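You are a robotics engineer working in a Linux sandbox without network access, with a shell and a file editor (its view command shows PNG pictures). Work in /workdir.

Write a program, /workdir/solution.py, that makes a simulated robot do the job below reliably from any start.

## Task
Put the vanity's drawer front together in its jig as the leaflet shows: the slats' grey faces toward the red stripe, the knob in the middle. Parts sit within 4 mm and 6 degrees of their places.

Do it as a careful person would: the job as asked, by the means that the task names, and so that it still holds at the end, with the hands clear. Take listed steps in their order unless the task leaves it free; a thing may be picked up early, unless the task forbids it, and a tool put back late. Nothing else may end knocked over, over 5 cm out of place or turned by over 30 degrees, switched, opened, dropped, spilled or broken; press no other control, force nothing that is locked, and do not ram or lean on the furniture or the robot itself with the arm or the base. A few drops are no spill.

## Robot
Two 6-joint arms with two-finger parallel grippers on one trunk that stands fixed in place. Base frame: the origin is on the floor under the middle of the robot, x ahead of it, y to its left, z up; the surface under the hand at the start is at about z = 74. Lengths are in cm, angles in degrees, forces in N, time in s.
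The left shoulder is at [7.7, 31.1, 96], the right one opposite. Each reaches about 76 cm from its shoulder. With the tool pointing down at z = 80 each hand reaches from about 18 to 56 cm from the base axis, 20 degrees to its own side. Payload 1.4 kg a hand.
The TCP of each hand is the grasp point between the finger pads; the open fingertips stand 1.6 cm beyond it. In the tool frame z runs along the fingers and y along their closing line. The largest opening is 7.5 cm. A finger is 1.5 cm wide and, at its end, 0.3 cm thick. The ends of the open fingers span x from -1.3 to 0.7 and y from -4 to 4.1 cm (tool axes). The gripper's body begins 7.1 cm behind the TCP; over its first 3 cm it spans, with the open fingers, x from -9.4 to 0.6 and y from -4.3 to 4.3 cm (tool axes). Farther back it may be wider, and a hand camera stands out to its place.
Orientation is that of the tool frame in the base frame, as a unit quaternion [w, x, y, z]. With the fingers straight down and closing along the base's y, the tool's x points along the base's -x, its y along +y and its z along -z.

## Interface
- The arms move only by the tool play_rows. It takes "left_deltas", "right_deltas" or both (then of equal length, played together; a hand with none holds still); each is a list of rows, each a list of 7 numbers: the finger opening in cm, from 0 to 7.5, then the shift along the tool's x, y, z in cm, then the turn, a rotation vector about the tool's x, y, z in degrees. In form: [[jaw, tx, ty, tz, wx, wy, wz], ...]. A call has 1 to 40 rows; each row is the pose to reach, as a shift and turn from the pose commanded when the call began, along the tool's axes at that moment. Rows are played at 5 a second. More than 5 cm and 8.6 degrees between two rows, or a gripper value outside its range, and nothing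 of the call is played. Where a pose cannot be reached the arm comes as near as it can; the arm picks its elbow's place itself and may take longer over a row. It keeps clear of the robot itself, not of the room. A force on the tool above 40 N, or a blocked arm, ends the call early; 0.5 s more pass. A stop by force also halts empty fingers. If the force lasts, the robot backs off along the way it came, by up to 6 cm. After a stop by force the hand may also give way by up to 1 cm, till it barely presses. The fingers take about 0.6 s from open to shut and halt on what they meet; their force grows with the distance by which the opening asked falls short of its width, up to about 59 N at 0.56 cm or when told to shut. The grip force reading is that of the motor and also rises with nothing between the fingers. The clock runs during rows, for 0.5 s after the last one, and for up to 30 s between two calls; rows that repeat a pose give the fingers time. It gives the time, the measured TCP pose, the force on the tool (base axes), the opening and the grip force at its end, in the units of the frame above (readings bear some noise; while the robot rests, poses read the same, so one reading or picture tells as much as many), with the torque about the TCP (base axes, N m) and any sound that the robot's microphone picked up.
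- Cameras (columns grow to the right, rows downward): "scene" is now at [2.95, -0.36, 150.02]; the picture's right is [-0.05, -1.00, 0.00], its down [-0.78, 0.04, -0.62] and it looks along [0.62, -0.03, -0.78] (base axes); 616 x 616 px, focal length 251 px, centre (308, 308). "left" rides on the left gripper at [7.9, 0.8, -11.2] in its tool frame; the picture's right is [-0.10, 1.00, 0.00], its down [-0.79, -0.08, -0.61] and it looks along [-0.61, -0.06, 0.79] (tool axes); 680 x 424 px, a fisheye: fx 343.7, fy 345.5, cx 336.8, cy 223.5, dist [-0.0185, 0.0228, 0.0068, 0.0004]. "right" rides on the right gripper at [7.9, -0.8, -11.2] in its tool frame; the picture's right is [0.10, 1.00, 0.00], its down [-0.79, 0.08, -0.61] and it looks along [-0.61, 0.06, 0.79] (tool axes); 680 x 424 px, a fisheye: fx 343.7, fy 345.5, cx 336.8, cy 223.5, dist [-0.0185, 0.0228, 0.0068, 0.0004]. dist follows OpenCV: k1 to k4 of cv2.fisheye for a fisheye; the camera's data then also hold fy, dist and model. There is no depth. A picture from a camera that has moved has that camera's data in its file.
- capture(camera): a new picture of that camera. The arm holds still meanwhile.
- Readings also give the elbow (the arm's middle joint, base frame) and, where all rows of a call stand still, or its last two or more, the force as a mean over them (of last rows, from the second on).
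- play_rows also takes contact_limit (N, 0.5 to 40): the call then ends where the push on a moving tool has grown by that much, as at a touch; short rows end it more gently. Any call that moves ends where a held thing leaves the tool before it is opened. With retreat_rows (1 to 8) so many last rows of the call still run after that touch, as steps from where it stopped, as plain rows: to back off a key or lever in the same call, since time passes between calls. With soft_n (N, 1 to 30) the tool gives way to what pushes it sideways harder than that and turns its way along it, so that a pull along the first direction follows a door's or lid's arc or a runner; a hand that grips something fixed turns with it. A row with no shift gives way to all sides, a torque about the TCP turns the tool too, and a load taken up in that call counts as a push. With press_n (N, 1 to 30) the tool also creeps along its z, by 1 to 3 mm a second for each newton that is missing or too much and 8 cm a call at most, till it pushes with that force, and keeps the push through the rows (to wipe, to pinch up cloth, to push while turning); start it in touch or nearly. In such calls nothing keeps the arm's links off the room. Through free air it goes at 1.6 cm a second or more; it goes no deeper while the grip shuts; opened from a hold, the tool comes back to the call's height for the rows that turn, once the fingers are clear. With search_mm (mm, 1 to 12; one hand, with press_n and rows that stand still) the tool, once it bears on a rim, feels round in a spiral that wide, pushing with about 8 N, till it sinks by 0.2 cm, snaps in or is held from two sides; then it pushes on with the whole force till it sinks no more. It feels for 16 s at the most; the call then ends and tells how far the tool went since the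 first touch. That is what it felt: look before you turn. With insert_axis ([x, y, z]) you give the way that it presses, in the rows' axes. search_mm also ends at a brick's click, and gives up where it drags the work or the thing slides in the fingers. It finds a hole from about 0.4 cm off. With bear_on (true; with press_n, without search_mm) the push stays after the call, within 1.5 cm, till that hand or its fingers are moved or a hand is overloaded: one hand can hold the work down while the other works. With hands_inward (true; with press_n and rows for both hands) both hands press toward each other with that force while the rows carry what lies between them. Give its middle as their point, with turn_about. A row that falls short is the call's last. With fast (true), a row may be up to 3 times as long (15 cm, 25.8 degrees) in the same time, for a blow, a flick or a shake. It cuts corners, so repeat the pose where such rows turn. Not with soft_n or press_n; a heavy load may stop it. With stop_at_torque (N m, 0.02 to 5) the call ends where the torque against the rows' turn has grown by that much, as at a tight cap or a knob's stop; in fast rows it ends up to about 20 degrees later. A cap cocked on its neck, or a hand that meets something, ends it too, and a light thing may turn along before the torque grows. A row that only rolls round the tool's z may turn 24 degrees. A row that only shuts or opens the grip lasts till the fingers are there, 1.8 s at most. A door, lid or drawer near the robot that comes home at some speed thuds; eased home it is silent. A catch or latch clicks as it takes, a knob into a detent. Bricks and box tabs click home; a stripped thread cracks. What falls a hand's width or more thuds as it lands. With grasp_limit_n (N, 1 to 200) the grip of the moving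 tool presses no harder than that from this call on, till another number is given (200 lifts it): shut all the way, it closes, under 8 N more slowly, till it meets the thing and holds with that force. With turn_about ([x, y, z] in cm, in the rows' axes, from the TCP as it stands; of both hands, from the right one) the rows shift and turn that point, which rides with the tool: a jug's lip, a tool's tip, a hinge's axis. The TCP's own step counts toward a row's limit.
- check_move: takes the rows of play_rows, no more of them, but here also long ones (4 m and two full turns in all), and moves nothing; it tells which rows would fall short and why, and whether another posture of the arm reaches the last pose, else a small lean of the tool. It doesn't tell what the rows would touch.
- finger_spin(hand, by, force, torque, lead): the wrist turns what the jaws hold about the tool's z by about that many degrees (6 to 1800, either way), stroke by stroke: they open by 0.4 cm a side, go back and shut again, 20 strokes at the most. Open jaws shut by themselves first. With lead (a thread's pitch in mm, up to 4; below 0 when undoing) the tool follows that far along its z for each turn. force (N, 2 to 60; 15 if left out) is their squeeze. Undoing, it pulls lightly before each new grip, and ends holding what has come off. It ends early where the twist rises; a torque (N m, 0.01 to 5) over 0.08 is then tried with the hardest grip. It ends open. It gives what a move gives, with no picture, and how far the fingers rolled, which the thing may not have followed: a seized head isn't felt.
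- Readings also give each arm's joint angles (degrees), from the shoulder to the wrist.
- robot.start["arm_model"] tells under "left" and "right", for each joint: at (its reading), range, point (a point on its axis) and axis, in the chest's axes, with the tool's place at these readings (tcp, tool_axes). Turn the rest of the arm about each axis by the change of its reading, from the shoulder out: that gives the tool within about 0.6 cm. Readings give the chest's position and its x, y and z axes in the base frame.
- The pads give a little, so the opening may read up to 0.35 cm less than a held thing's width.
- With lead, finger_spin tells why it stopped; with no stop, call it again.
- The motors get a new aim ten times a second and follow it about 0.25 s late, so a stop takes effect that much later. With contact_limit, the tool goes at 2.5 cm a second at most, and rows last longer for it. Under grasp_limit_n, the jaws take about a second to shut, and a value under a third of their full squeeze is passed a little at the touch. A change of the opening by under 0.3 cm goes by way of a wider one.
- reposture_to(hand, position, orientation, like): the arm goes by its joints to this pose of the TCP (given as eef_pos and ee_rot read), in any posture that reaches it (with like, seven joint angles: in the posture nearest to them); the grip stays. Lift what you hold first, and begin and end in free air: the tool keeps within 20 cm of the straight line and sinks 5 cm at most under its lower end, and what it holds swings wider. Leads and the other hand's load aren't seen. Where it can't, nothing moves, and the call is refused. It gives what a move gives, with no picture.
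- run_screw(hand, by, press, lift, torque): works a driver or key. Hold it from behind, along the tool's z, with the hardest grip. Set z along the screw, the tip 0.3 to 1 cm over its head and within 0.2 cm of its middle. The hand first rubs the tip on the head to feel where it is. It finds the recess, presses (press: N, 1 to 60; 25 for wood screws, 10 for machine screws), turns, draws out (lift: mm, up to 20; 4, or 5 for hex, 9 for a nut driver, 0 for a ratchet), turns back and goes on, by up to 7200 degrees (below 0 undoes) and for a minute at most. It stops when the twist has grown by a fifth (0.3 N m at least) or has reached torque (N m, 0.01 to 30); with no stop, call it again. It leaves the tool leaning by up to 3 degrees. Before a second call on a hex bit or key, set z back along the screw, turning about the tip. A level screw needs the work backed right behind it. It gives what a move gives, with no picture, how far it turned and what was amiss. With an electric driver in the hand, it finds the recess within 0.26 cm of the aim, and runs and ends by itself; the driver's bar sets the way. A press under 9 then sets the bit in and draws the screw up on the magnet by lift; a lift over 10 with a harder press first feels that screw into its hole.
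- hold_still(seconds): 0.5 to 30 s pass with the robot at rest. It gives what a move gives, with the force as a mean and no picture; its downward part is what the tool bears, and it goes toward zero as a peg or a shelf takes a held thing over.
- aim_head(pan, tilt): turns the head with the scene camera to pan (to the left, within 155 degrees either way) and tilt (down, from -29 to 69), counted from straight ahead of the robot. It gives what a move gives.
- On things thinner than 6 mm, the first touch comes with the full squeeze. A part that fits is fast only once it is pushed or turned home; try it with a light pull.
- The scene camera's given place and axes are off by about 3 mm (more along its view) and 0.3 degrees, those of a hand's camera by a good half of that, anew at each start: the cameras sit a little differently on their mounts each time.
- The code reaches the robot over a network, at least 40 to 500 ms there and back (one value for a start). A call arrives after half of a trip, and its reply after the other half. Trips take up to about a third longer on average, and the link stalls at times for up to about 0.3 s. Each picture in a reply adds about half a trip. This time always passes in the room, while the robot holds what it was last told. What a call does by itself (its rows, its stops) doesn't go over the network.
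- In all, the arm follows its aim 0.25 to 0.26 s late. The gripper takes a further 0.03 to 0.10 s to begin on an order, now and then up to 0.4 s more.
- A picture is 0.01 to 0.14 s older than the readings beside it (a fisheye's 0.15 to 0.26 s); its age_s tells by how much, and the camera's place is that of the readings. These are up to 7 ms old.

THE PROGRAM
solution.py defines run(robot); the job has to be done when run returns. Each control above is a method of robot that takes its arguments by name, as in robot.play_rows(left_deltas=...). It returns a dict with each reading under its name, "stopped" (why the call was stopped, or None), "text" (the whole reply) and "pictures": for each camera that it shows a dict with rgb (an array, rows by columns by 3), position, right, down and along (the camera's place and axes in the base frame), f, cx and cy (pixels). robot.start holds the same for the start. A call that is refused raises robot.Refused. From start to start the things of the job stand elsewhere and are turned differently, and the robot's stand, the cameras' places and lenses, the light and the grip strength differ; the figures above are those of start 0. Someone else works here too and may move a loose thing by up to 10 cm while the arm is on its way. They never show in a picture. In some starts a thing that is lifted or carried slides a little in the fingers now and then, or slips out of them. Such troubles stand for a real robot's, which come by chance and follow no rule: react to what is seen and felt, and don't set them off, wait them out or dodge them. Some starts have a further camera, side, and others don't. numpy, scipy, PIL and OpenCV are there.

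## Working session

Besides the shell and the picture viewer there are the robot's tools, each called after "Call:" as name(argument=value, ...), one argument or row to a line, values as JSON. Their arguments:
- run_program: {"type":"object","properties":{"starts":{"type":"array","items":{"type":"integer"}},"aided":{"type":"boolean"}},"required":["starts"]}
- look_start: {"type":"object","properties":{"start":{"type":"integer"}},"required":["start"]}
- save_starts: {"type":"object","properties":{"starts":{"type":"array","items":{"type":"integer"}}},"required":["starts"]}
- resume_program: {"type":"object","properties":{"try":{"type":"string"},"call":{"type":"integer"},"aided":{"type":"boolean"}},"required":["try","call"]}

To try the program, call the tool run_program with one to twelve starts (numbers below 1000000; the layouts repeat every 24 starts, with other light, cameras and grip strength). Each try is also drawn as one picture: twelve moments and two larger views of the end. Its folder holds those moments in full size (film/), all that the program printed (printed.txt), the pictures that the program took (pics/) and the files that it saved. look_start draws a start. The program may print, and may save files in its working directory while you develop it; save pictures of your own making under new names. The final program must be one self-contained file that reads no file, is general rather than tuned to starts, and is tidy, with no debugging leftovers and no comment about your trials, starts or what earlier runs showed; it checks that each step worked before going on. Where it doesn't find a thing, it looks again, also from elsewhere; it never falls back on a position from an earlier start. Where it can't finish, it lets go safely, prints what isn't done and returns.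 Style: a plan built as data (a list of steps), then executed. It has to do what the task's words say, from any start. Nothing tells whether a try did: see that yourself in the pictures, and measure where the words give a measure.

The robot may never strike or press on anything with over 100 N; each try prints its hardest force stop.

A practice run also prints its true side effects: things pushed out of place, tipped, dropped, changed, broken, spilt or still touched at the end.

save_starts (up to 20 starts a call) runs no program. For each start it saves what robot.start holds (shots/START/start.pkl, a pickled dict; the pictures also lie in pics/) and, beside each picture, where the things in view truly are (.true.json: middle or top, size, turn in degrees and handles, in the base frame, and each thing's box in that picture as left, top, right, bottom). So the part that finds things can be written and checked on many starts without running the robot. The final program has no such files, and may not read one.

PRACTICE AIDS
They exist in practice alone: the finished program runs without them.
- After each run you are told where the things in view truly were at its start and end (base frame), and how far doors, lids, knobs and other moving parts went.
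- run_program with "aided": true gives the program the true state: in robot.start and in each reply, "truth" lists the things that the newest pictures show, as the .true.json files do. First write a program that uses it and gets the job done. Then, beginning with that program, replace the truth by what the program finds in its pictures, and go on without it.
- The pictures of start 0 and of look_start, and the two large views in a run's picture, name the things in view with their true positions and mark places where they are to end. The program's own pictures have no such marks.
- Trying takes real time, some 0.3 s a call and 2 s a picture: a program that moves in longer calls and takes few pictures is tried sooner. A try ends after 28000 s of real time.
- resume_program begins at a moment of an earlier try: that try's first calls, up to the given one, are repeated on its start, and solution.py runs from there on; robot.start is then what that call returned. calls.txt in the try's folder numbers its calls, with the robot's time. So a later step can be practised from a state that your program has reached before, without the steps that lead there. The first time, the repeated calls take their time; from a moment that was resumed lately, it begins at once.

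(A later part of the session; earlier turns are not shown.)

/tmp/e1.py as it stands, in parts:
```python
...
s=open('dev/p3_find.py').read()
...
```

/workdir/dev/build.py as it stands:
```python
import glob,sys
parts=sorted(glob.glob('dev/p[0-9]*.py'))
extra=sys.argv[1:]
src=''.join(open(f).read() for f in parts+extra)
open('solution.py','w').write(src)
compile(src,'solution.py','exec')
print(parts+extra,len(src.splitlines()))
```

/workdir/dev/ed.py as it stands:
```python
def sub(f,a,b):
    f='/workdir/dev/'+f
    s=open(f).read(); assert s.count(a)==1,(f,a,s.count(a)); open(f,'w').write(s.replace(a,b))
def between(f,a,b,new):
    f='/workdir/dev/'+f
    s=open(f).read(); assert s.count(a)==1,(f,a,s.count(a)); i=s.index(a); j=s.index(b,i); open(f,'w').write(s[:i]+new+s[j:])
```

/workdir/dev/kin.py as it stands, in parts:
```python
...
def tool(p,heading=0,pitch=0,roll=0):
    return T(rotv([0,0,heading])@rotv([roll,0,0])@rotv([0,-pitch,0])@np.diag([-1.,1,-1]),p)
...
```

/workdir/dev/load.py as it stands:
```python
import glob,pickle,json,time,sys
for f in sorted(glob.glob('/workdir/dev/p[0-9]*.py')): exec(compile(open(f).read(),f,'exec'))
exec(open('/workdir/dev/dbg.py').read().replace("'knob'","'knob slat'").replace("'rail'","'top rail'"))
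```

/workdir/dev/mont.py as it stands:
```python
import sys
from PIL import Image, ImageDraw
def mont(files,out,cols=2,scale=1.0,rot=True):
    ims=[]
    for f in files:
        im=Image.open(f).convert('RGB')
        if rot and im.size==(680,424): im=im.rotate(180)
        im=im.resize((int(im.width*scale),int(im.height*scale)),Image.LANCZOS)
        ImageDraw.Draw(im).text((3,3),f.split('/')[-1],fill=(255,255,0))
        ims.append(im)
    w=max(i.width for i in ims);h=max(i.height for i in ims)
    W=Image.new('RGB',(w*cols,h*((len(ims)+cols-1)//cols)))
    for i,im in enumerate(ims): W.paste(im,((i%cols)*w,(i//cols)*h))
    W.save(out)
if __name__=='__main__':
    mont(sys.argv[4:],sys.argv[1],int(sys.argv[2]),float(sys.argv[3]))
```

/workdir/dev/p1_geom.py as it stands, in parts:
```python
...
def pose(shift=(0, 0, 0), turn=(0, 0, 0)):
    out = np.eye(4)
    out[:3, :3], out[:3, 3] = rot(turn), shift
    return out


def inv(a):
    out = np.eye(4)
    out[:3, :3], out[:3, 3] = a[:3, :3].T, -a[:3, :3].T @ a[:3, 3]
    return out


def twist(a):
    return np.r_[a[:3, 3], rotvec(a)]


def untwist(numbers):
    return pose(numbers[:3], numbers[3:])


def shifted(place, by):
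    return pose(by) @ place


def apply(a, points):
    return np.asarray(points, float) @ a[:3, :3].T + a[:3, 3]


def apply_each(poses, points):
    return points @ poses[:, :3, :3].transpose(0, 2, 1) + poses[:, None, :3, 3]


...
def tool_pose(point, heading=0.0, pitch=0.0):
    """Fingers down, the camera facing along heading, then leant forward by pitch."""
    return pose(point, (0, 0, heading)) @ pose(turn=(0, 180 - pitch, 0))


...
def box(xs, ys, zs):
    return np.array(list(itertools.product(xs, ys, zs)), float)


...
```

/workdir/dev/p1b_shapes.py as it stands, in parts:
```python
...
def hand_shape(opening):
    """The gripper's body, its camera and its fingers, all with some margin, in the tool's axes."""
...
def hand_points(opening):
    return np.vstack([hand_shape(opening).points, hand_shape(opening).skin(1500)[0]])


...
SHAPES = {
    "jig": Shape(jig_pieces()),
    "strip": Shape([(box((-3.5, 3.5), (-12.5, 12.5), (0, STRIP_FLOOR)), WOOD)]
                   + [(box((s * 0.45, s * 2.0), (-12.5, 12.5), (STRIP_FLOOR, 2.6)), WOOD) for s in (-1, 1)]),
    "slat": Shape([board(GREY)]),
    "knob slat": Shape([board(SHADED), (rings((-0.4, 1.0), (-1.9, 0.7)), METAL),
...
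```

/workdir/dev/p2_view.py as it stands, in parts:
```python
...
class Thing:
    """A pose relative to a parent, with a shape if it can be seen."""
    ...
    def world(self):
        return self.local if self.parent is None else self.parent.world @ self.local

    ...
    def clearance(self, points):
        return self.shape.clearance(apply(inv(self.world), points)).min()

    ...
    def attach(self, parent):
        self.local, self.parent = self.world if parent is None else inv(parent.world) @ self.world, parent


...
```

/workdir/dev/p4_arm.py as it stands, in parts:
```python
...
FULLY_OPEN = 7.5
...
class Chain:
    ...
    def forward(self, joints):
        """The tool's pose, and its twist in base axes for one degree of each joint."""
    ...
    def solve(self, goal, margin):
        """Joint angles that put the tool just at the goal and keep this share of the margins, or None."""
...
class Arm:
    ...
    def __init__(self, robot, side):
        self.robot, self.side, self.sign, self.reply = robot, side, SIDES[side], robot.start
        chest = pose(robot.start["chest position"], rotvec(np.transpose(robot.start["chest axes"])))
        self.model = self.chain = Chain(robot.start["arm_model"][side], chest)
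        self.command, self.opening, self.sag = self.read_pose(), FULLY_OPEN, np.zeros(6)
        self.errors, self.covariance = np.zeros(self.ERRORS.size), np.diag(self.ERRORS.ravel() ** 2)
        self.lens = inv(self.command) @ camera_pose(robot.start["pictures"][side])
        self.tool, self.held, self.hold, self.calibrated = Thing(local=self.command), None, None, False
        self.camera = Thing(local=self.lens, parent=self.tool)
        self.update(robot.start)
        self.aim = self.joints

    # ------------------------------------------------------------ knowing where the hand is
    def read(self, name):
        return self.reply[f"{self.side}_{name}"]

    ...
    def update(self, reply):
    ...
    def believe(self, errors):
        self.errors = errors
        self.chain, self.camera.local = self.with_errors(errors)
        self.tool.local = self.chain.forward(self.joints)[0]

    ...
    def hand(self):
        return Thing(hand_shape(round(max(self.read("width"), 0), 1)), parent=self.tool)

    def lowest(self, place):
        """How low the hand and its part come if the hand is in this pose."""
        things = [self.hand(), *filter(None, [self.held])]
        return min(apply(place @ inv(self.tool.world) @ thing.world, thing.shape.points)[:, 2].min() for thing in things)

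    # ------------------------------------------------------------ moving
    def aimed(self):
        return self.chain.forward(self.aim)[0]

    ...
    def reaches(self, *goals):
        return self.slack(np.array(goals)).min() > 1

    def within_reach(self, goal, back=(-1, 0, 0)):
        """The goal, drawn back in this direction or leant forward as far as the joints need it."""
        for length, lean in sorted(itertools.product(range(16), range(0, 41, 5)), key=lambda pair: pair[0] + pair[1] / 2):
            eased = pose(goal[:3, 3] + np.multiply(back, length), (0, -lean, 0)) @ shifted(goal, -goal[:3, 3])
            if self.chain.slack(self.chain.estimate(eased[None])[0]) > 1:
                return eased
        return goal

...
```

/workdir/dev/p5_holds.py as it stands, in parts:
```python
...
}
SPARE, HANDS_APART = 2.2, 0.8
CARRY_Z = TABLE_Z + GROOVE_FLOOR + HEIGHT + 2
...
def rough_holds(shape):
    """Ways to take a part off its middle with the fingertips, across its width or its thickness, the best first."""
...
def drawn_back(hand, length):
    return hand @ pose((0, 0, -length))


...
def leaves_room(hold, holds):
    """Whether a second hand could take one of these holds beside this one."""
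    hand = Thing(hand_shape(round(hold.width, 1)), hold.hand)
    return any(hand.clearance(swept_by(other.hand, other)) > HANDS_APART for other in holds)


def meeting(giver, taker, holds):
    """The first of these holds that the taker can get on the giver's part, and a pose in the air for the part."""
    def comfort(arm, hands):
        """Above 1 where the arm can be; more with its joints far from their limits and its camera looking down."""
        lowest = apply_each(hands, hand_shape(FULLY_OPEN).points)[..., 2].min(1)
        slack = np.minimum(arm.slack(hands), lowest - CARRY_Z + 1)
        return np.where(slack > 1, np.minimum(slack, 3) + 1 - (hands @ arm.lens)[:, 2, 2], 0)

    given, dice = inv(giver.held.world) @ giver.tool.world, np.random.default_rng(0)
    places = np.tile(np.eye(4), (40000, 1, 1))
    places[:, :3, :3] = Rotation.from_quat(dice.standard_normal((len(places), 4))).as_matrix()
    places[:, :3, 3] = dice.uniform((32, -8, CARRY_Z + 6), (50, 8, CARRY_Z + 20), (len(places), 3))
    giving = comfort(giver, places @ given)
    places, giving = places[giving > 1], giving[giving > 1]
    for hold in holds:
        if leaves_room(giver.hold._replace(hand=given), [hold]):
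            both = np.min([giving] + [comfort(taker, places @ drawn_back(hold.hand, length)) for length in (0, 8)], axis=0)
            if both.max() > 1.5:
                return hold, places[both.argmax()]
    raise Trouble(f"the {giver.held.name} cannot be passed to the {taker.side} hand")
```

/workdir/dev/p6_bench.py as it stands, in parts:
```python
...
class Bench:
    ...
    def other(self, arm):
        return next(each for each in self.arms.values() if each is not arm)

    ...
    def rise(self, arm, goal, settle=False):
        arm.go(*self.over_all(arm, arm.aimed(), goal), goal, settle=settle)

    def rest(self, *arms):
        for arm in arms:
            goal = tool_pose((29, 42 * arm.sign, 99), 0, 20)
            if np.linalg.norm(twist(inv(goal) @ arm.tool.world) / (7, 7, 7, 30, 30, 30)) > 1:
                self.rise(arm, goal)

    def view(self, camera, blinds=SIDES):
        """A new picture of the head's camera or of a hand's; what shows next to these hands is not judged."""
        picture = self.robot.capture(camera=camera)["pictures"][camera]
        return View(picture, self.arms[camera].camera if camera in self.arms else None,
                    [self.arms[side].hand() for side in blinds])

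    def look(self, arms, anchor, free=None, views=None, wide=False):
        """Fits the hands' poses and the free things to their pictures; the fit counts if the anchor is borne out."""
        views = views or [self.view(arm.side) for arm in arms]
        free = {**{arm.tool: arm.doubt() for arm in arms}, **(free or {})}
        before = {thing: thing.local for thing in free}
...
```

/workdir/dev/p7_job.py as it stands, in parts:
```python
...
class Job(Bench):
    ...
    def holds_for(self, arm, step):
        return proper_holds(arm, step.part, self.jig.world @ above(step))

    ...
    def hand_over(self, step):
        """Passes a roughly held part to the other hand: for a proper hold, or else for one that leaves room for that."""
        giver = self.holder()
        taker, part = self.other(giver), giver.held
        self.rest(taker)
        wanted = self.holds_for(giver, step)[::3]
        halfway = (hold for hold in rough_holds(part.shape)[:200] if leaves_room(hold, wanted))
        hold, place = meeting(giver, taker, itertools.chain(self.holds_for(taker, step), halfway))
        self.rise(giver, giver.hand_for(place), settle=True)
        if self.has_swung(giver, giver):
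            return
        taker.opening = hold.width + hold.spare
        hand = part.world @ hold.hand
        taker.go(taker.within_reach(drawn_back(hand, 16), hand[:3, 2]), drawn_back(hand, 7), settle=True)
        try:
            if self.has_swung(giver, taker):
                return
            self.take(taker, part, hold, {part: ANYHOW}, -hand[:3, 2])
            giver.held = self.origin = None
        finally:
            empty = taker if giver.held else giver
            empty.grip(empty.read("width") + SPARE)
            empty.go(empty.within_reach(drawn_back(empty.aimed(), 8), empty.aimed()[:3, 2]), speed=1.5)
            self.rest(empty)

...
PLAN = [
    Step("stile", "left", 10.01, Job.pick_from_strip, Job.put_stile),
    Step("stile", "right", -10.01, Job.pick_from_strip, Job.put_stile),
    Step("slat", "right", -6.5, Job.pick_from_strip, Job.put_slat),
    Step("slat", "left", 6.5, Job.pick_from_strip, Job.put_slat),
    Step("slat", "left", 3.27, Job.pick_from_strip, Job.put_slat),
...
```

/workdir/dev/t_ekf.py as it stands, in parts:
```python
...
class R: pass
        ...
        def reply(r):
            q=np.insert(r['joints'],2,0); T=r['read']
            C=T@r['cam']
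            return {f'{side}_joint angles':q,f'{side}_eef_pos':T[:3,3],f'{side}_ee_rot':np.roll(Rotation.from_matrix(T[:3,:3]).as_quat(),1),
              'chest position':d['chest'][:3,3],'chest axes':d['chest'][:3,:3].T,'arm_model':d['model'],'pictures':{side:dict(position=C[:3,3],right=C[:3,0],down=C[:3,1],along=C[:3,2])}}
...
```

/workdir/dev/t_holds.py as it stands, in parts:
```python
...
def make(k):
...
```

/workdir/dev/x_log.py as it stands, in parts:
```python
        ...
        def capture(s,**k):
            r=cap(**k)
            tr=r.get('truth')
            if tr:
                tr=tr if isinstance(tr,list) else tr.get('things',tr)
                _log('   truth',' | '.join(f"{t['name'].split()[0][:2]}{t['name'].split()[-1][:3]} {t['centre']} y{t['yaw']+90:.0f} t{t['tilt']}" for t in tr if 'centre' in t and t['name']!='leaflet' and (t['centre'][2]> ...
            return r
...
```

```bash
cd /workdir; cat dev/t_holds.py | head -40; python3 dev/build.py; time python3 dev/t_route.py "top rail"
```

```text
exec(open('/workdir/dev/load.py').read())
L=pickle.load(open('dev/layouts.pkl','rb'))
class R: pass
def make(k):
    r=R(); r.start=pickle.load(open(f'shots/{k}/start.pkl','rb')); job=Job(r)
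    job.jig=Thing(SHAPES['jig'],pose((48,-5,74)),name='jig')
    strips=sorted([P for n,P in L[k]['truth'] if n=='strip'],key=lambda P:-P[1,3])
    for s,P in zip(job.strips.values(),strips): s.local=P
    for n,P in L[k]['truth']:
        if n=='top rail': job.rail.local=P
        elif n and n!='strip':
            t=Thing(SHAPES[n],P,name=n); t.attach(job.strips['left' if P[1,3]>0 else 'right']); job.loose.append(t)
    return job
if __name__=='__main__':
  for k in range(24):
    job=make(k); out=[]; t0=time.time()
    for step in PLAN:
        arm=job.arms[step.hand]
        parts=[p for p in job.loose if p.name==step.part and (p.parent is job.strips[step.hand] or p is job.rail)]
        part=min(parts,key=lambda part: np.linalg.norm((job.in_jig(part) - place_of(step))[:2, 3]))
        h=next(iter(job.ranked_holds(arm,part,step,-1)),None)
        if h is None: out.append('NONE '+str(np.round([job.room(part,x) for x in job.holds_for(arm,step)][:4],1)))
        else:
            g=inv(h.turn)@h.hand
            out.append(f"{np.degrees(np.arccos(-g[2,2])):.0f}{'' if np.allclose(h.turn,np.eye(4)) else 'T'}({job.room(part,h):.1f})")
        job.loose.remove(part); job.placed[step]=Thing(part.shape,place_of(step),job.jig,part.name)
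    print(k,*out,f'{time.time()-t0:.0f}s')
['dev/p1_geom.py', 'dev/p1b_shapes.py', 'dev/p2_view.py', 'dev/p3_find.py', 'dev/p4_arm.py', 'dev/p5_holds.py', 'dev/p6_bench.py', 'dev/p7_job.py'] 1665
top rail 4.5 (30, np.False_, np.False_) in [8.8 8.9] out [4.8 5. ] moved back 8.0
top rail 4.5 (30, np.False_, np.False_) in [11.5 10.1] out [3.5 5. ] moved back 7.0
top rail 4.5 (10, np.False_, np.False_) FAIL
top rail 4.5 (10, np.False_, np.False_) FAIL
top rail 4.5 (30, np.True_, np.False_) in [ 8.3 10.8] out [1.6 3.7] moved back 4.0
top rail 4.5 (30, np.True_, np.False_) in [7.9 8.5] out [6.  5.6] moved back 8.0
top rail 2.0 (30, np.False_, np.False_) FAIL
top rail 2.0 (30, np.False_, np.False_) in [ 8.8 15.3] out [3.1 8.3] moved back 6.0
top rail 4.5 (10, np.True_, np.False_) in [11.1 10.9] out [1.6 2.4] moved back 3.0
top rail 4.5 (10, np.True_, np.False_) in [10.6  9.4] out [7.4 4.2] moved back 8.0
top rail 2.0 (10, np.False_, np.False_) FAIL
top rail 2.0 (10, np.False_, np.False_) in [11.5 16.8] out [ 6.7 10.4] moved back 8.0
top rail 4.5 (30, np.True_, np.True_) FAIL
top rail 4.5 (30, np.True_, np.True_) FAIL
top rail 2.0 (30, np.True_, np.False_) in [ 9.7 16.3] out [2.2 6.1] moved back 3.0
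top rail 2.0 (30, np.True_, np.False_) FAIL
top rail 2.0 (10, np.True_, np.False_) in [ 6.1 10.3] out [ 6.4 10.3] moved back 8.0
top rail 2.0 (10, np.True_, np.False_) FAIL
top rail 4.5 (30, np.False_, np.True_) FAIL
top rail 4.5 (30, np.False_, np.True_) FAIL
top rail 2.0 (30, np.True_, np.True_) FAIL
top rail 2.0 (30, np.True_, np.True_) FAIL
top rail 2.0 (30, np.False_, np.True_) FAIL
top rail 2.0 (30, np.False_, np.True_) in [ 9.7 10.8] out [3.5 3.9] moved back 6.0
real	0m17.685s
user	0m14.916s
sys	0m5.816s
```

```bash
cd /workdir; cp solution.py dev/clean_prev.py; cat > solution.py <<'E'
def run(robot):
    for cam in ('scene','right'):
        r=robot.capture(camera=cam)
        print(cam,[ (t['name'],t.get('centre'),t.get('yaw'),t.get('tilt')) for t in r.get('truth',[]) if 'rail' in t['name']])
    print(r['right_eef_pos'],r['right_ee_rot'],r['left_eef_pos'],r['left_joint angles'])
E
```

```text
(no output)
```

Call:
resume_program(
  try="022_start101",
  call=109,
  aided=true,
)

```text
start 101: the program crashed; ended at 402 s after 2 calls; force stops 0; side effects: df rail is still touched; picture: runs/023_start101/film.png
truly, at the start (base frame, cm): drawer stile middle [37.9, 11.4, 80.1], turned -114.0 degrees; plain slat middle [40.6, 17.3, 80.1], turned -114.0 degrees; plain slat middle [45.7, 28.9, 80.1], turned -114.0 degrees; knob slat middle [41.8, 23.9, 80.0], turned -114.0 degrees; plain slat middle [56.6, -25.6, 80.1], turned -71.0 degrees; plain slat middle [61.2, -38.8, 80.1], turned -71.0 degrees; drawer stile middle [58.9, -32.2, 80.1], turned -71.0 degrees; grooved rail middle [36.5, -35.0, 76.2], turned -122.0 degrees; slotted strip middle [41.8, 20.1, 75.3], turned -114.0 degrees
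truly, at the end (base frame, cm): drawer stile middle [37.9, 11.4, 80.1], turned -114.0 degrees; plain slat middle [40.6, 17.3, 80.1], turned -114.0 degrees; plain slat middle [45.7, 28.9, 80.1], turned -114.0 degrees; knob slat middle [41.8, 23.9, 80.0], turned -114.0 degrees; plain slat middle [56.6, -25.6, 80.1], turned -71.0 degrees; plain slat middle [61.2, -38.8, 80.1], turned -71.0 degrees; drawer stile middle [58.9, -32.2, 80.1], turned -71.0 degrees; grooved rail middle [33.7, -4.3, 103.6], turned -77.0 degrees; slotted strip middle [41.8, 20.1, 75.3], turned -114.0 degrees
scene [('grooved rail', [33.7, -4.3, 103.6], -77.0, 57)]
right [('grooved rail', [33.7, -4.3, 103.6], -77.0, 57)]
Traceback (most recent call last):
  File "solution.py", line 5, in run
    print(r['right_eef_pos'],r['right_ee_rot'],r['left_eef_pos'],r['left_joint angles'])
          ~^^^^^^^^^^^^^^^^^
KeyError: 'right_eef_pos'
```

```bash
cd /workdir; cat > solution.py <<'E'
def run(robot):
    for cam in ('scene','right','left'):
        r=robot.capture(camera=cam)
        print(cam,[ (t['name'],t.get('centre'),t.get('yaw'),t.get('tilt')) for t in r.get('truth',[]) if 'rail' in t['name']])
    r=robot.hold_still(seconds=1)
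    print(r['right_eef_pos'],r['right_ee_rot'],r['left_eef_pos'],r['left_ee_rot'],r['left_joint angles'])
E
```

```text
(no output)
```

Call:
resume_program(
  try="022_start101",
  call=107,
  aided=true,
)

```text
start 101: the program ran to its end; ended at 389 s after 4 calls; force stops 0; side effects: df rail is still touched; picture: runs/024_start101/film.png
truly, at the start (base frame, cm): drawer stile middle [37.9, 11.4, 80.1], turned -114.0 degrees; plain slat middle [40.6, 17.3, 80.1], turned -114.0 degrees; plain slat middle [45.7, 28.9, 80.1], turned -114.0 degrees; knob slat middle [41.8, 23.9, 80.0], turned -114.0 degrees; plain slat middle [56.6, -25.6, 80.1], turned -71.0 degrees; plain slat middle [61.2, -38.8, 80.1], turned -71.0 degrees; drawer stile middle [58.9, -32.2, 80.1], turned -71.0 degrees; grooved rail middle [36.5, -35.0, 76.2], turned -122.0 degrees; slotted strip middle [41.8, 20.1, 75.3], turned -114.0 degrees
truly, at the end (base frame, cm): drawer stile middle [37.9, 11.4, 80.1], turned -114.0 degrees; plain slat middle [40.6, 17.3, 80.1], turned -114.0 degrees; plain slat middle [45.7, 28.9, 80.1], turned -114.0 degrees; knob slat middle [41.8, 23.9, 80.0], turned -114.0 degrees; plain slat middle [56.6, -25.6, 80.1], turned -71.0 degrees; plain slat middle [61.2, -38.8, 80.1], turned -71.0 degrees; drawer stile middle [58.9, -32.2, 80.1], turned -71.0 degrees; grooved rail middle [32.8, -4.0, 104.3], turned -32.0 degrees; slotted strip middle [41.8, 20.1, 75.3], turned -114.0 degrees
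scene [('grooved rail', [32.8, -4.0, 104.3], -32.0, 85)]
right [('grooved rail', [32.8, -4.0, 104.3], -32.0, 85)]
left [('grooved rail', [32.8, -4.0, 104.3], -32.0, 85)]
[32.32, -4.55, 106.51] [-0.394, 0.508, 0.643, 0.417] [25.49, -4.62, 114.89] [0.044, 0.78, 0.117, 0.613] [86.2, 22.6, 0.0, 77.0, 83.0, 165.9, -74.7]
```

```bash
cd /workdir; ls runs/024_start101/pics runs/023_start101/pics; python3 dev/mont.py v/a.png 3 0.8 runs/024_start101/pics/*.png runs/023_start101/pics/*.png
```

```text
runs/023_start101/pics:
140_scene.json
140_scene.png
141_right.json
141_right.png

runs/024_start101/pics:
137_scene.json
137_scene.png
138_right.json
138_right.png
139_left.json
139_left.png
```

View /workdir/v/a.png

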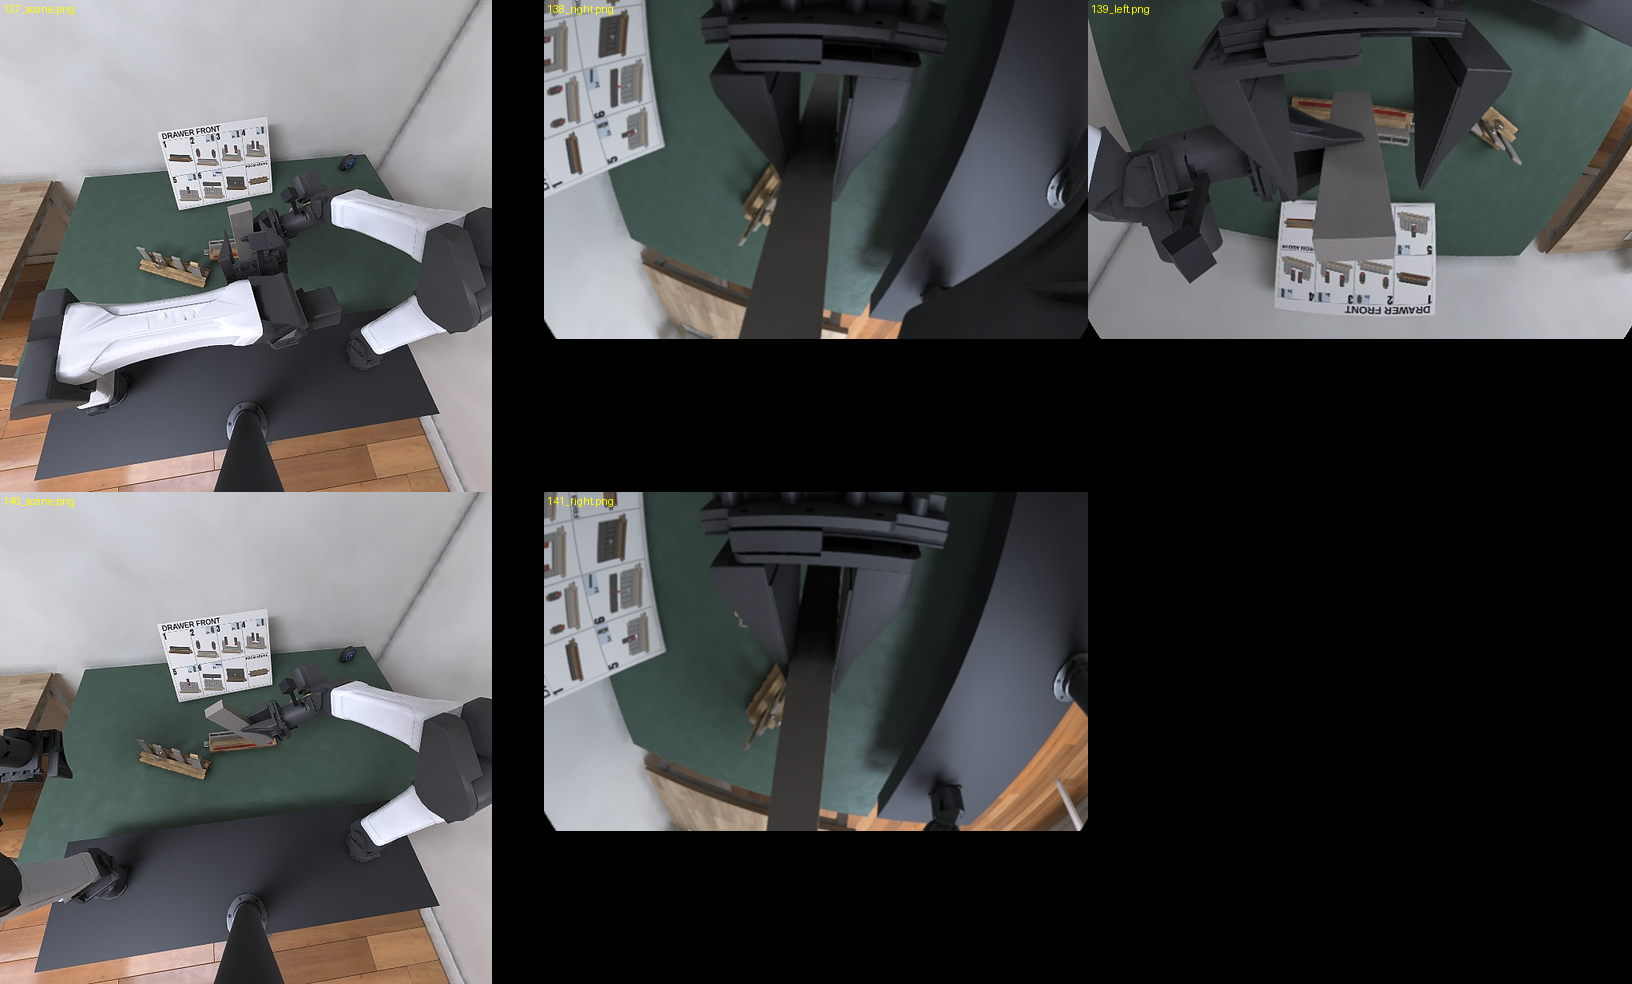

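```bash
cd /workdir; python3 dev/build.py >/dev/null; cat > dev/t_out.py <<'E'
__name__='x'
exec(open('/workdir/dev/t_holds.py').read())
job=make(5)
g=job.arms['left']; t=job.arms['right']
def P(p,q): return pose(p,Rotation.from_quat(np.roll(q,-1)).as_rotvec(degrees=True))
g.aim=g.joints=np.array([86.2, 22.6, 77.0, 83.0, 165.9, -74.7]); g.believe(g.errors)
print(g.tool.world[:3,3], g.chain.low,g.chain.high)
T=P([32.32, -4.55, 106.51],[-0.394, 0.508, 0.643, 0.417])
rail=Thing(SHAPES['top rail'],T@inv(untwist([0,0,1,-117.56,117.56,18.62])))
print(rail.world[:3,3])
goal=tool_pose((29, 42, 99), 0, 20)
route=g.route([goal],3.2)
pts=hand_points(6.7)
for j in route[::3]:
    H=g.chain.forward(j)[0]; print(H[:3,3].round(1), round(rail.clearance(apply(H,pts)),1))
E
python3 dev/t_out.py
```

```text
[ 25.51  -4.59 114.91] [-148.  -88.    2.  -88.    2. -118.] [173. 118. 175.  88. 178. 118.]
[ 32.19  -3.56 106.47]
[ 26.5  -3.7 114.6] 1.4
[ 29.3  -1.  113.6] -1.0
[ 31.7   1.8 112.6] -0.9
[ 33.7   4.8 111.5] -1.0
[ 35.3   7.8 110.5] -0.9
[ 36.6  10.9 109.5] -0.8
[ 37.5  13.9 108.5] -1.0
[ 38.   16.8 107.5] -0.4
[ 38.3  19.6 106.5] 2.4
[ 38.3  22.2 105.6] 5.2
[ 38.1  24.8 104.7] 8.0
[ 37.7  27.1 103.9] 11.1
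[ 37.1  29.3 103.1] 13.1
[ 36.5  31.2 102.3] 15.2
[ 35.7  33.  101.7] 17.5
[ 34.8  34.6 101.1] 19.9
[ 33.9  36.1 100.5] 22.4
[ 33.1  37.4 100.1] 25.0
[32.2 38.6 99.7] 27.6
[31.3 39.6 99.4] 30.2
[30.4 40.6 99.2] 32.8
[29.5 41.5 99. ] 35.3
```

```bash
cd /workdir; mkdir -p dev/old4; cp dev/p*.py dev/old4/; cat > /tmp/e.py <<'E'
exec(open('dev/ed.py').read())
sub('dev/p5_holds.py','''    giving = comfort(giver, places @ given)
''','''    giving = comfort(giver, places @ given)
''')
sub('dev/p6_bench.py','''    def rest(self, *arms):
        for arm in arms:
            goal = tool_pose((29, 42 * arm.sign, 99), 0, 20)
            if np.linalg.norm(twist(inv(goal) @ arm.tool.world) / (7, 7, 7, 30, 30, 30)) > 1:
                self.rise(arm, goal)
''','''    def rest(self, *arms):
        for arm in arms:
            if np.linalg.norm(twist(inv(arm.resting) @ arm.tool.world) / (7, 7, 7, 30, 30, 30)) > 1:
                self.rise(arm, arm.resting)

    def way_round(self, arm, goal):
        """Poses that lead an empty hand to the goal and keep it well off the other hand and its part."""
        def gap(way):
            hands = np.array([arm.chain.forward(joints)[0] for joints in arm.route(way, 3.2)])
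            points = apply_each(hands, hand_points(FULLY_OPEN)[::4]).reshape(-1, 3)
            return min(4, points[:, 2].min() - CARRY_Z + 4, *[thing.clearance(points) for thing in self.other(arm).load()])

        inner = min(arm.aimed(), goal, key=lambda place: arm.sign * place[1, 3])
        detours = [arm.within_reach(shifted(inner, by)) for by in box((0, -7, 7), (12 * arm.sign, 0, 24 * arm.sign), (0, 9))]
        return max([[goal]] + [[detour, goal] for detour in detours if arm.reaches(detour)], key=gap)
''')
sub('dev/p4_arm.py','''    def lowest(self, place):
        """How low the hand and its part come if the hand is in this pose."""
        things = [self.hand(), *filter(None, [self.held])]
        return min(apply(place @ inv(self.tool.world) @ thing.world, thing.shape.points)[:, 2].min() for thing in things)
''','''    def load(self):
        """The hand, and the part in it if there is one."""
        return [self.hand(), *filter(None, [self.held])]

    def lowest(self, place):
        """How low the hand and its part come if the hand is in this pose."""
        return min(apply(place @ inv(self.tool.world) @ thing.world, thing.shape.points)[:, 2].min() for thing in self.load())
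''')
sub('dev/p4_arm.py','''        self.update(robot.start)
        self.aim = self.joints
''','''        self.update(robot.start)
        self.aim, self.resting = self.joints, tool_pose((29, 42 * self.sign, 99), 0, 20)
''')
E
python3 /tmp/e.py; python3 dev/build.py >/dev/null
cat > dev/t_route2.py <<'E'
__name__='x'
exec(open('/workdir/dev/t_holds.py').read())
job=make(0)
steps={s.part:s for s in PLAN}
def put(arm,place):
    arm.aim=arm.joints=arm.chain.solve(place,-2); arm.believe(arm.errors)
def width(arm,w):
    arm.reply=dict(arm.reply); arm.reply[arm.side+'_width']=w
def gap(arm,goals):
    pts=hand_points(6.7)[::2]
    try: route=arm.route(goals,1.5)
    except Trouble: return np.nan
    return round(min(t.clearance(apply(arm.chain.forward(j)[0],pts)) for j in route for t in job.other(arm).load()),1)
for kind in sys.argv[1:]:
  step=steps[kind]; shape=SHAPES[kind]; seen=set()
  half=shape.corners[0].max(0); thin,wide,long=np.eye(3)[np.argsort(half)]
  for hold in rough_holds(shape):
        giver=job.arms['left']; taker=job.other(giver)
        h=hold.hand; tip=apply(h,(0,0,1.6))
        if hold.spare<2 or (tip@long<0 and kind!='top rail'): continue
        lean=round(np.degrees(np.arcsin(-h[:3,2]@long)))
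        key=(hold.width,tuple(np.sign((h[:3,2]*(1-long)).round(3))),lean,bool(h[:3,0]@long<0),bool(tip@long<0))
        if key in seen or lean not in(20,) or (hold.width<3 and kind!='top rail'): continue
        seen.add(key); out=[]
        for n in range(4):
            width(giver,hold.width); taker.held=None
            put(giver,giver.resting); put(taker,taker.resting)
            part=Thing(shape,giver.tool.world@inv(hold.hand),name=kind); part.attach(giver.camera); giver.held=part; giver.hold=hold
            wanted = job.holds_for(giver, step)[::3]
            halfway = (x for x in rough_holds(part.shape)[:200] if leaves_room(x, wanted))
            try: hd,place=meeting(giver,taker,itertools.chain(job.holds_for(taker, step), halfway))
            except Trouble: out.append('FAIL'); break
            put(giver,place@hold.hand); hand=place@hd.hand
            far=taker.within_reach(drawn_back(hand,16),hand[:3,2])
            t0=time.time(); w=job.way_round(taker,far); t0=time.time()-t0
            a=gap(taker,[far]),gap(taker,w)
            put(taker,hand); part.attach(taker.camera); taker.held=part; giver.held=None; width(taker,hd.width)
            put(giver,giver.within_reach(drawn_back(giver.aimed(),8),giver.aimed()[:3,2]))
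            b=gap(giver,[giver.resting]),gap(giver,job.way_round(giver,giver.resting))
            out.append(f'in {a[0]}/{a[1]} out {b[0]}/{b[1]} back {np.linalg.norm((giver.aimed()-place@hold.hand)[:3,3]):.0f} {t0:.1f}s')
            if hd.turn is not None: break
            giver,taker,hold=taker,giver,hd
        print(kind,key[0],key[2:],' | '.join(out),flush=True)
E
(python3 dev/t_route2.py "top rail" > /tmp/r1.txt 2>&1 &  python3 dev/t_route2.py slat stile "knob slat" > /tmp/r2.txt 2>&1; wait); cat /tmp/r1.txt /tmp/r2.txt
```

```text
Traceback (most recent call last):
  File "/workdir/dev/t_route2.py", line 27, in <module>
    put(giver,giver.resting); put(taker,taker.resting)
              ^^^^^^^^^^^^^
AttributeError: 'Arm' object has no attribute 'resting'
Traceback (most recent call last):
  File "/workdir/dev/t_route2.py", line 27, in <module>
    put(giver,giver.resting); put(taker,taker.resting)
              ^^^^^^^^^^^^^
AttributeError: 'Arm' object has no attribute 'resting'Traceback (most recent call last):
  File "/tmp/e.py", line 2, in <module>
    sub('dev/p5_holds.py','''    giving = comfort(giver, places @ given)
    ~~~^^^^^^^^^^^^^^^^^^^^^^^^^^^^^^^^^^^^^^^^^^^^^^^^^^^^^^^^^^^^^^^^^
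    ''','''    giving = comfort(giver, places @ given)
    ^^^^^^^^^^^^^^^^^^^^^^^^^^^^^^^^^^^^^^^^^^^^^^^^^^
    ''')
    ^^^^
  File "<string>", line 3, in sub
FileNotFoundError: [Errno 2] No such file or directory: '/workdir/dev/dev/p5_holds.py'
```

```bash
cd /workdir; cat dev/ed.py; sed -i "s#'dev/p#'p#" /tmp/e.py; python3 /tmp/e.py; python3 dev/build.py >/dev/null
(python3 dev/t_route2.py "top rail" > /tmp/r1.txt 2>&1 &  python3 dev/t_route2.py slat stile "knob slat" > /tmp/r2.txt 2>&1; wait); cat /tmp/r1.txt /tmp/r2.txt
```

```text
def sub(f,a,b):
    f='/workdir/dev/'+f
    s=open(f).read(); assert s.count(a)==1,(f,a,s.count(a)); open(f,'w').write(s.replace(a,b))
def between(f,a,b,new):
    f='/workdir/dev/'+f
    s=open(f).read(); assert s.count(a)==1,(f,a,s.count(a)); i=s.index(a); j=s.index(b,i); open(f,'w').write(s[:i]+new+s[j:])
top rail 4.5 (20, False, False) in 7.4/7.4 out 5.7/5.7 back 8 2.2s
top rail 4.5 (20, False, False) in 8.6/8.6 out 4.5/4.5 back 7 2.9s
top rail 4.5 (20, True, False) in 8.3/8.3 out 1.0/1.3 back 3 3.2s
top rail 4.5 (20, True, False) in 9.5/9.5 out 4.1/4.1 back 6 2.4s
top rail 2.0 (20, False, False) FAIL
top rail 2.0 (20, False, False) in 6.1/6.1 out 2.0/2.0 back 3 2.1s
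top rail 2.0 (20, True, False) in 6.1/6.1 out 2.0/2.0 back 1 2.4s
top rail 2.0 (20, True, False) FAIL
slat 3.2 (20, False, False) in 11.8/11.8 out 5.9/5.9 back 8 3.2s
slat 3.2 (20, False, False) in 8.7/8.7 out 5.6/5.6 back 8 2.2s
slat 3.2 (20, True, False) in 11.1/11.1 out 6.1/6.1 back 8 2.4s
slat 3.2 (20, True, False) in 12.7/12.7 out 6.0/6.0 back 8 3.1s
stile 3.8 (20, False, False) in 11.4/11.4 out 5.7/5.7 back 8 2.0s
stile 3.8 (20, False, False) in 6.9/6.9 out 4.9/4.9 back 8 2.1s
stile 3.8 (20, True, False) in 9.0/9.0 out 5.8/5.8 back 8 1.8s
stile 3.8 (20, True, False) in 11.4/11.4 out 5.8/5.8 back 8 1.8s
knob slat 3.2 (20, False, False) in 11.5/11.5 out 5.9/5.9 back 8 2.1s
knob slat 3.2 (20, False, False) in 8.4/8.4 out 2.3/2.1 back 3 2.0s | in 9.9/9.9 out 5.9/5.9 back 8 2.5s
knob slat 3.2 (20, True, False) in 8.4/8.4 out 2.8/2.8 back 4 2.2s | in 9.9/9.9 out 5.9/5.9 back 8 2.4s
knob slat 3.2 (20, True, False) in 8.3/8.3 out 6.0/6.0 back 8 2.6s
```

```bash
cd /workdir; cp dev/old4/p*.py dev/; cat > /tmp/e.py <<'E'
exec(open('dev/ed.py').read())
sub('p5_holds.py','''        """Above 1 where the arm can be; more with its joints far from their limits and its camera looking down."""
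        lowest = apply_each(hands, hand_shape(FULLY_OPEN).points)[..., 2].min(1)
        slack = np.minimum(arm.slack(hands), lowest - CARRY_Z + 1)
        return np.where(slack > 1, np.minimum(slack, 3) + 1 - (hands @ arm.lens)[:, 2, 2], 0)
''','''        """Above 1 where the arm can be and draw back; more with its joints far from their limits and its camera looking down."""
        lowest = apply_each(hands, hand_shape(FULLY_OPEN).points)[..., 2].min(1)
        slack = np.min([arm.slack(hands), arm.slack(drawn_back(hands, PARTING)), lowest - CARRY_Z + 1], axis=0)
        return np.where(slack > 1, np.minimum(slack, 3) + 1 - (hands @ arm.lens)[:, 2, 2], 0)
''')
sub('p5_holds.py','''            both = np.min([giving] + [comfort(taker, places @ drawn_back(hold.hand, length)) for length in (0, 8)], axis=0)
''','''            both = np.minimum(giving, comfort(taker, places @ hold.hand))
''')
sub('p5_holds.py','SPARE, HANDS_APART = 2.2, 0.8','SPARE, HANDS_APART, PARTING = 2.2, 0.8, 8')
sub('p7_job.py','drawn_back(empty.aimed(), 8)','drawn_back(empty.aimed(), PARTING)')
E
python3 /tmp/e.py; python3 dev/build.py >/dev/null
sed -i 's/^def put(arm,place):/for a in job.arms.values(): a.resting=tool_pose((29, 42 * a.sign, 99), 0, 20)\njob.way_round=lambda arm,goal:[goal]\nArm.load=lambda s:[s.hand(), *filter(None, [s.held])]\ndef put(arm,place):/' dev/t_route2.py
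sed -i 's/lean not in(20,)/lean not in(20,0,45)/' dev/t_route2.py
(python3 dev/t_route2.py "top rail" > /tmp/r1.txt 2>&1 &  python3 dev/t_route2.py slat stile "knob slat" > /tmp/r2.txt 2>&1; wait); cat /tmp/r1.txt /tmp/r2.txt | sed 's#/[-0-9.]*##g; s/ 0.0s//g'
```

```text
top rail 4.5 (20, False, False) in 8.6 out 5.5 back 8
top rail 4.5 (20, False, False) in 6.0 out 5.6 back 8
top rail 4.5 (45, False, False) in 8.8 out 2.8 back 8
top rail 4.5 (45, False, False) in 11.5 out 3.3 back 8
top rail 4.5 (0, True, True) FAIL
top rail 4.5 (0, False, False) FAIL
top rail 4.5 (0, False, False) FAIL
top rail 4.5 (0, True, True) FAIL
top rail 4.5 (20, True, False) in 6.2 out 5.5 back 8
top rail 4.5 (20, True, False) in 7.9 out 6.0 back 8
top rail 2.0 (20, False, False) FAIL
top rail 2.0 (20, False, False) in 4.7 out 5.8 back 8
top rail 4.5 (45, True, False) FAIL
top rail 4.5 (45, True, False) in 8.6 out 3.8 back 8
top rail 4.5 (0, True, False) in 5.2 out 5.7 back 8
top rail 4.5 (0, False, True) in 4.6 out 2.9 back 8
top rail 4.5 (0, False, True) in 7.3 out 2.6 back 8
top rail 4.5 (0, True, False) in 9.0 out 6.2 back 8
top rail 2.0 (45, False, False) FAIL
top rail 2.0 (45, False, False) in 10.6 out 3.5 back 8
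top rail 2.0 (0, False, False) FAIL
top rail 2.0 (0, True, True) in 9.7 out 6.7 back 8
top rail 2.0 (0, True, True) FAIL
top rail 2.0 (0, False, False) in 11.5 out 6.5 back 8
top rail 2.0 (20, True, False) in 11.5 out 5.8 back 8
top rail 2.0 (20, True, False) FAIL
top rail 2.0 (45, True, False) in 10.6 out 3.6 back 8
top rail 2.0 (45, True, False) in 5.8 out 3.4 back 8
top rail 2.0 (0, False, True) FAIL
top rail 2.0 (0, True, False) in 6.1 out 6.7 back 8
top rail 2.0 (0, True, False) FAIL
top rail 2.0 (0, False, True) in 11.5 out 6.5 back 8
slat 3.2 (20, False, False) in 11.8 out 5.9 back 8
slat 3.2 (20, False, False) in 8.7 out 5.6 back 8
slat 3.2 (45, False, False) in 8.9 out 6.3 back 8
slat 3.2 (45, False, False) in 10.8 out 6.4 back 8
slat 3.2 (0, False, False) in 12.6 out 6.6 back 8
slat 3.2 (0, False, False) in 7.6 out 1.9 back 8
slat 3.2 (20, True, False) in 11.1 out 6.1 back 8
slat 3.2 (20, True, False) in 12.7 out 6.0 back 8
slat 3.2 (45, True, False) in 12.7 out 6.6 back 8
slat 3.2 (45, True, False) in 8.0 out 6.3 back 8
slat 3.2 (0, True, False) in 9.7 out 4.6 back 8
slat 3.2 (0, True, False) in 12.7 out 6.5 back 8
stile 3.8 (20, False, False) in 11.4 out 5.7 back 8
stile 3.8 (20, False, False) in 6.9 out 4.9 back 8
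stile 3.8 (45, False, False) in 5.0 out 4.5 back 8
stile 3.8 (45, False, False) in 10.4 out 4.6 back 8
stile 3.8 (0, False, False) FAIL
stile 3.8 (0, False, False) FAIL
stile 3.8 (20, True, False) in 9.0 out 5.8 back 8
stile 3.8 (20, True, False) in 11.4 out 5.8 back 8
stile 3.8 (45, True, False) in 11.4 out 4.8 back 8
stile 3.8 (45, True, False) in 7.6 out 4.6 back 8
stile 3.8 (0, True, False) in 11.4 out 6.7 back 8
stile 3.8 (0, True, False) in 10.2 out 6.5 back 8
knob slat 3.2 (20, False, False) in 8.3 out 5.9 back 8
knob slat 3.2 (20, False, False) in 6.6 out 6.0 back 8 | in 6.3 out 5.9 back 8
knob slat 3.2 (45, False, False) in 5.5 out 6.5 back 8
knob slat 3.2 (45, False, False) in 10.1 out 4.9 back 8
knob slat 3.2 (0, False, False) in 8.3 out 6.5 back 8
knob slat 3.2 (0, False, False) in 12.9 out 5.1 back 8 | in 9.1 out 5.9 back 8
knob slat 3.2 (20, True, False) in 5.6 out 6.0 back 8 | in 6.3 out 5.9 back 8
knob slat 3.2 (20, True, False) in 10.7 out 5.7 back 8
knob slat 3.2 (45, True, False) in 8.6 out 6.6 back 8
knob slat 3.2 (45, True, False) in 6.2 out 6.4 back 8
knob slat 3.2 (0, True, False) in 9.3 out 5.1 back 8 | in 9.1 out 5.9 back 8
knob slat 3.2 (0, True, False) in 8.3 out 6.7 back 8
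```

```bash
cd /workdir; sed -n 196,262p runs/022_start101/log.txt | cut -c1-260
```

```text
      likely [ 38.1  -26.43  75.44  10.49  97.56  -8.11]
      likely [ 38.34 -25.52  75.43 133.35 -13.61 108.77]
      likely [  38.32  -26.68   75.   -121.93   10.9   121.93]
  fit#40 best [132 132 139 131 132 139] top rail:0.99
      top rail [  0.28  -0.1    0.16 178.99  -0.9   14.25]  at [  38.2   -26.55   75.14 -122.55   11.9   120.19]
  fit#41 best [138 123 123 138 123 123 138] top rail:0.99
      top rail [-0.1  -0.   -0.02 -0.    0.36 -0.14]  at [  38.22  -26.55   75.1  -121.73   11.8   120.94]
  fit#42 best [138 122 122 138] top rail:0.99
      top rail [-0.02  0.    0.01 -0.    0.26 -0.  ]  at [  38.21  -26.55   75.12 -122.01   11.82  120.68]
== pick_up [('top rail', 'right', 0.0)] 322s
 right go<rise n9 t211.0 at [ 28.87 -42.1   99.06] err [-0.11 -0.09  0.08] F[-0.7, -0.2, 0.1] w7.47 
 left go<rise n36 t218.9 at [ 40.02 -17.15  82.59] err [-0.01 -0.21  0.3 ] F[-1.5, 1.9, -0.2] w6.74 
   hold left [ -1.09  -6.3    0.   -80.93  46.72 -46.72] 4.5 2.2 rough tool z [-0.09 -0.49 -0.87]
== take [] 342s
   truth grrai [37.7, -26.2, 75.0] y-11 t90
  fit#43 r24 jig:0.93 top rail:0.98
      tool [ 0.47 -0.25 -0.16  0.43  0.54  0.07] 
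      top rail [-0.01 -0.05 -0.05  0.21 -0.7   0.5 ]  at [  38.27  -26.51   75.13 -121.29   12.51  121.55]
 left go<take n18 t223.5 at [ 39.21 -19.3   75.77] err [-0.38  0.7  -1.02] F[-5.7, 8.0, 0.7] w6.73 
   truth grrai [37.6, -26.2, 75.0] y-11 t90
  fit#44 r9 jig:0.07 top rail:0.17
      tool [ 0.11  0.01  0.08  0.2  -0.29  0.02] 
      top rail [-0.03 -0.01 -0.31 -3.22  0.05  0.65]  at [  38.58  -26.57   75.16 -123.31    9.93  123.63]
 left ease<take n9 t226.4 at [ 39.41 -20.21  75.25] err [-0.08  0.27 -0.67] F[3.5, -5.9, -1.6] w6.74 the left arm was stopped: stopped in row 9 (left hand): the force on the tool passed its limit at 40 N (the readings are from after the stop); the commanded po
   TEXT ["left joints allow a turn about the tool's z of: [70.0, 0.0]", 'stops so far: 1, the hardest at 40 N', 'stopped in row 9 (left hand): the force on the tool passed its limit at 40 N (the readings are from after the stop); the commanded pose is now the 
!! TROUBLE in take the left arm was stopped: stopped in row 9 (left hand): the force on the tool passed its limit at 40 N (the readings are from after the stop); the commanded pose is now the measured one
!! TROUBLE in pick_up the left arm was stopped: stopped in row 9 (left hand): the force on the tool passed its limit at 40 N (the readings are from after the stop); the commanded pose is now the measured one
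== recover [('top rail', 'right', 0.0)] 348s
== back_off [] 348s
 left ease<back_off n29 t232.9 at [ 32.35 -20.06  93.82] err [ 0.18 -0.29  2.08] F[0.3, -0.3, 0.3] w6.74 
== back_off [] 350s
== find_fallen [] 350s
 left go<rise n21 t237.8 at [29.19 42.   99.54] err [ 0.18 -0.    0.53] F[-0.2, 0.0, -1.0] w6.74 
   truth grrai [37.6, -26.2, 75.0] y-11 t90
      likely [ 37.85 -25.1   75.64 138.51 -13.02 103.35]
      likely [ 34.13 -22.91  82.72 -57.46 -93.69  11.19]
 right go<rise n20 t246.4 at [ 32.89 -28.73  92.96] err [-0.04 -0.19 -0.03] F[-0.1, 0.8, -1.0] w7.47 
   truth grrai [37.6, -26.2, 75.0] y-11 t90
  fit#45 r9 jig:0.95
      tool [ 0.01 -0.04 -0.03  0.12 -0.12  0.11] 
 right go<rise n26 t252.8 at [ 32.98 -21.7   92.91] err [ 0.03 -0.08 -0.07] F[0.7, 0.6, -0.3] w7.47 
   truth grrai [37.6, -26.2, 75.0] y-11 t90
  fit#46 r9 jig:0.98
      tool [-0.04 -0.04 -0.01  0.08  0.05 -0.01] 
      likely [ 38.09 -26.45  75.08 121.95 -11.38 122.17]
      likely [ 38.13 -25.86  75.38 130.85 -12.96 112.19]
      likely [ 37.95 -26.48  75.72  10.46  97.58  -7.75]
  fit#47 best [136 136 136 136 136 136] top rail:0.84
      top rail [ 0.1   0.07  0.02 -0.52 -5.44 -0.37]  at [ 38.1  -26.52  75.18 127.42 -12.02 116.  ]
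  fit#48 best [127 126 128 127 128 125 127] top rail:0.85
      top rail [ 0.11 -0.    0.04  0.   -1.79 -0.02]  at [ 38.13 -26.52  75.11 123.57 -11.65 119.77]
  fit#49 best [132 139 139 132] top rail:0.99
      top rail [   0.02    0.     -0.04   -0.1  -179.06    0.06]  at [  38.09  -26.52   75.13 -120.69   11.53  122.51]
== pick_up [('top rail', 'right', 0.0)] 392s
 right go<rise n38 t285.5 at [ 36.56 -35.    82.52] err [-0.02 -0.18  0.1 ] F[-2.1, -1.0, -0.1] w6.71 
   hold right [-0.7   6.05  0.   77.6  54.34 54.34] 4.5 2.2 rough tool z [ 0.05  0.34 -0.94]
== take [] 412s
   truth grrai [37.6, -26.2, 75.0] y-11 t90
  fit#50 r24 jig:0.97 top rail:0.93
      tool [ 0.   -0.05 -0.02  0.05 -0.07  0.02] 
      top rail [ 0.03  0.1  -0.07 -0.09  0.13  0.13]  at [  38.14  -26.63   75.1  -120.92   11.59  122.49]
 right go<take n18 t290.2 at [ 36.9  -32.88  76.47] err [-0.08 -0.07 -0.  ] F[-0.1, 0.8, -0.9] w6.71 
   truth grrai [37.6, -26.2, 75.0] y-11 t90
  fit#51 r9 jig:0.95 top rail:0.95
      tool [ 0.01  0.04 -0.04  0.01 -0.04 -0.03] 
      top rail [ 0.11  0.    0.03 -0.02  0.07 -0.44]  at [  38.12  -26.63   74.99 -120.86   11.09  122.19]
 right ease<take n9 t293.0 at [ 36.94 -32.64  75.7 ] err [-0.07 -0.17  0.32] F[-0.3, 0.1, 1.8] w6.68 
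```

```bash
cd /workdir; grep -n " 22[0-9]\.[0-9] s\| 218" runs/022_start101/calls.txt; cat > solution.py <<'E'
def run(robot):
    print(robot.start['text'])
    for cam in ('scene','left'):
        r=robot.capture(camera=cam)
    robot.aim_head(pan=-10,tilt=55)
    r=robot.hold_still(seconds=1)
    print(r['text'])
E
```

```text
62:62 218.9 s play_rows
64:64 223.5 s play_rows
65:65 223.7 s capture
66:66 226.4 s play_rows
```

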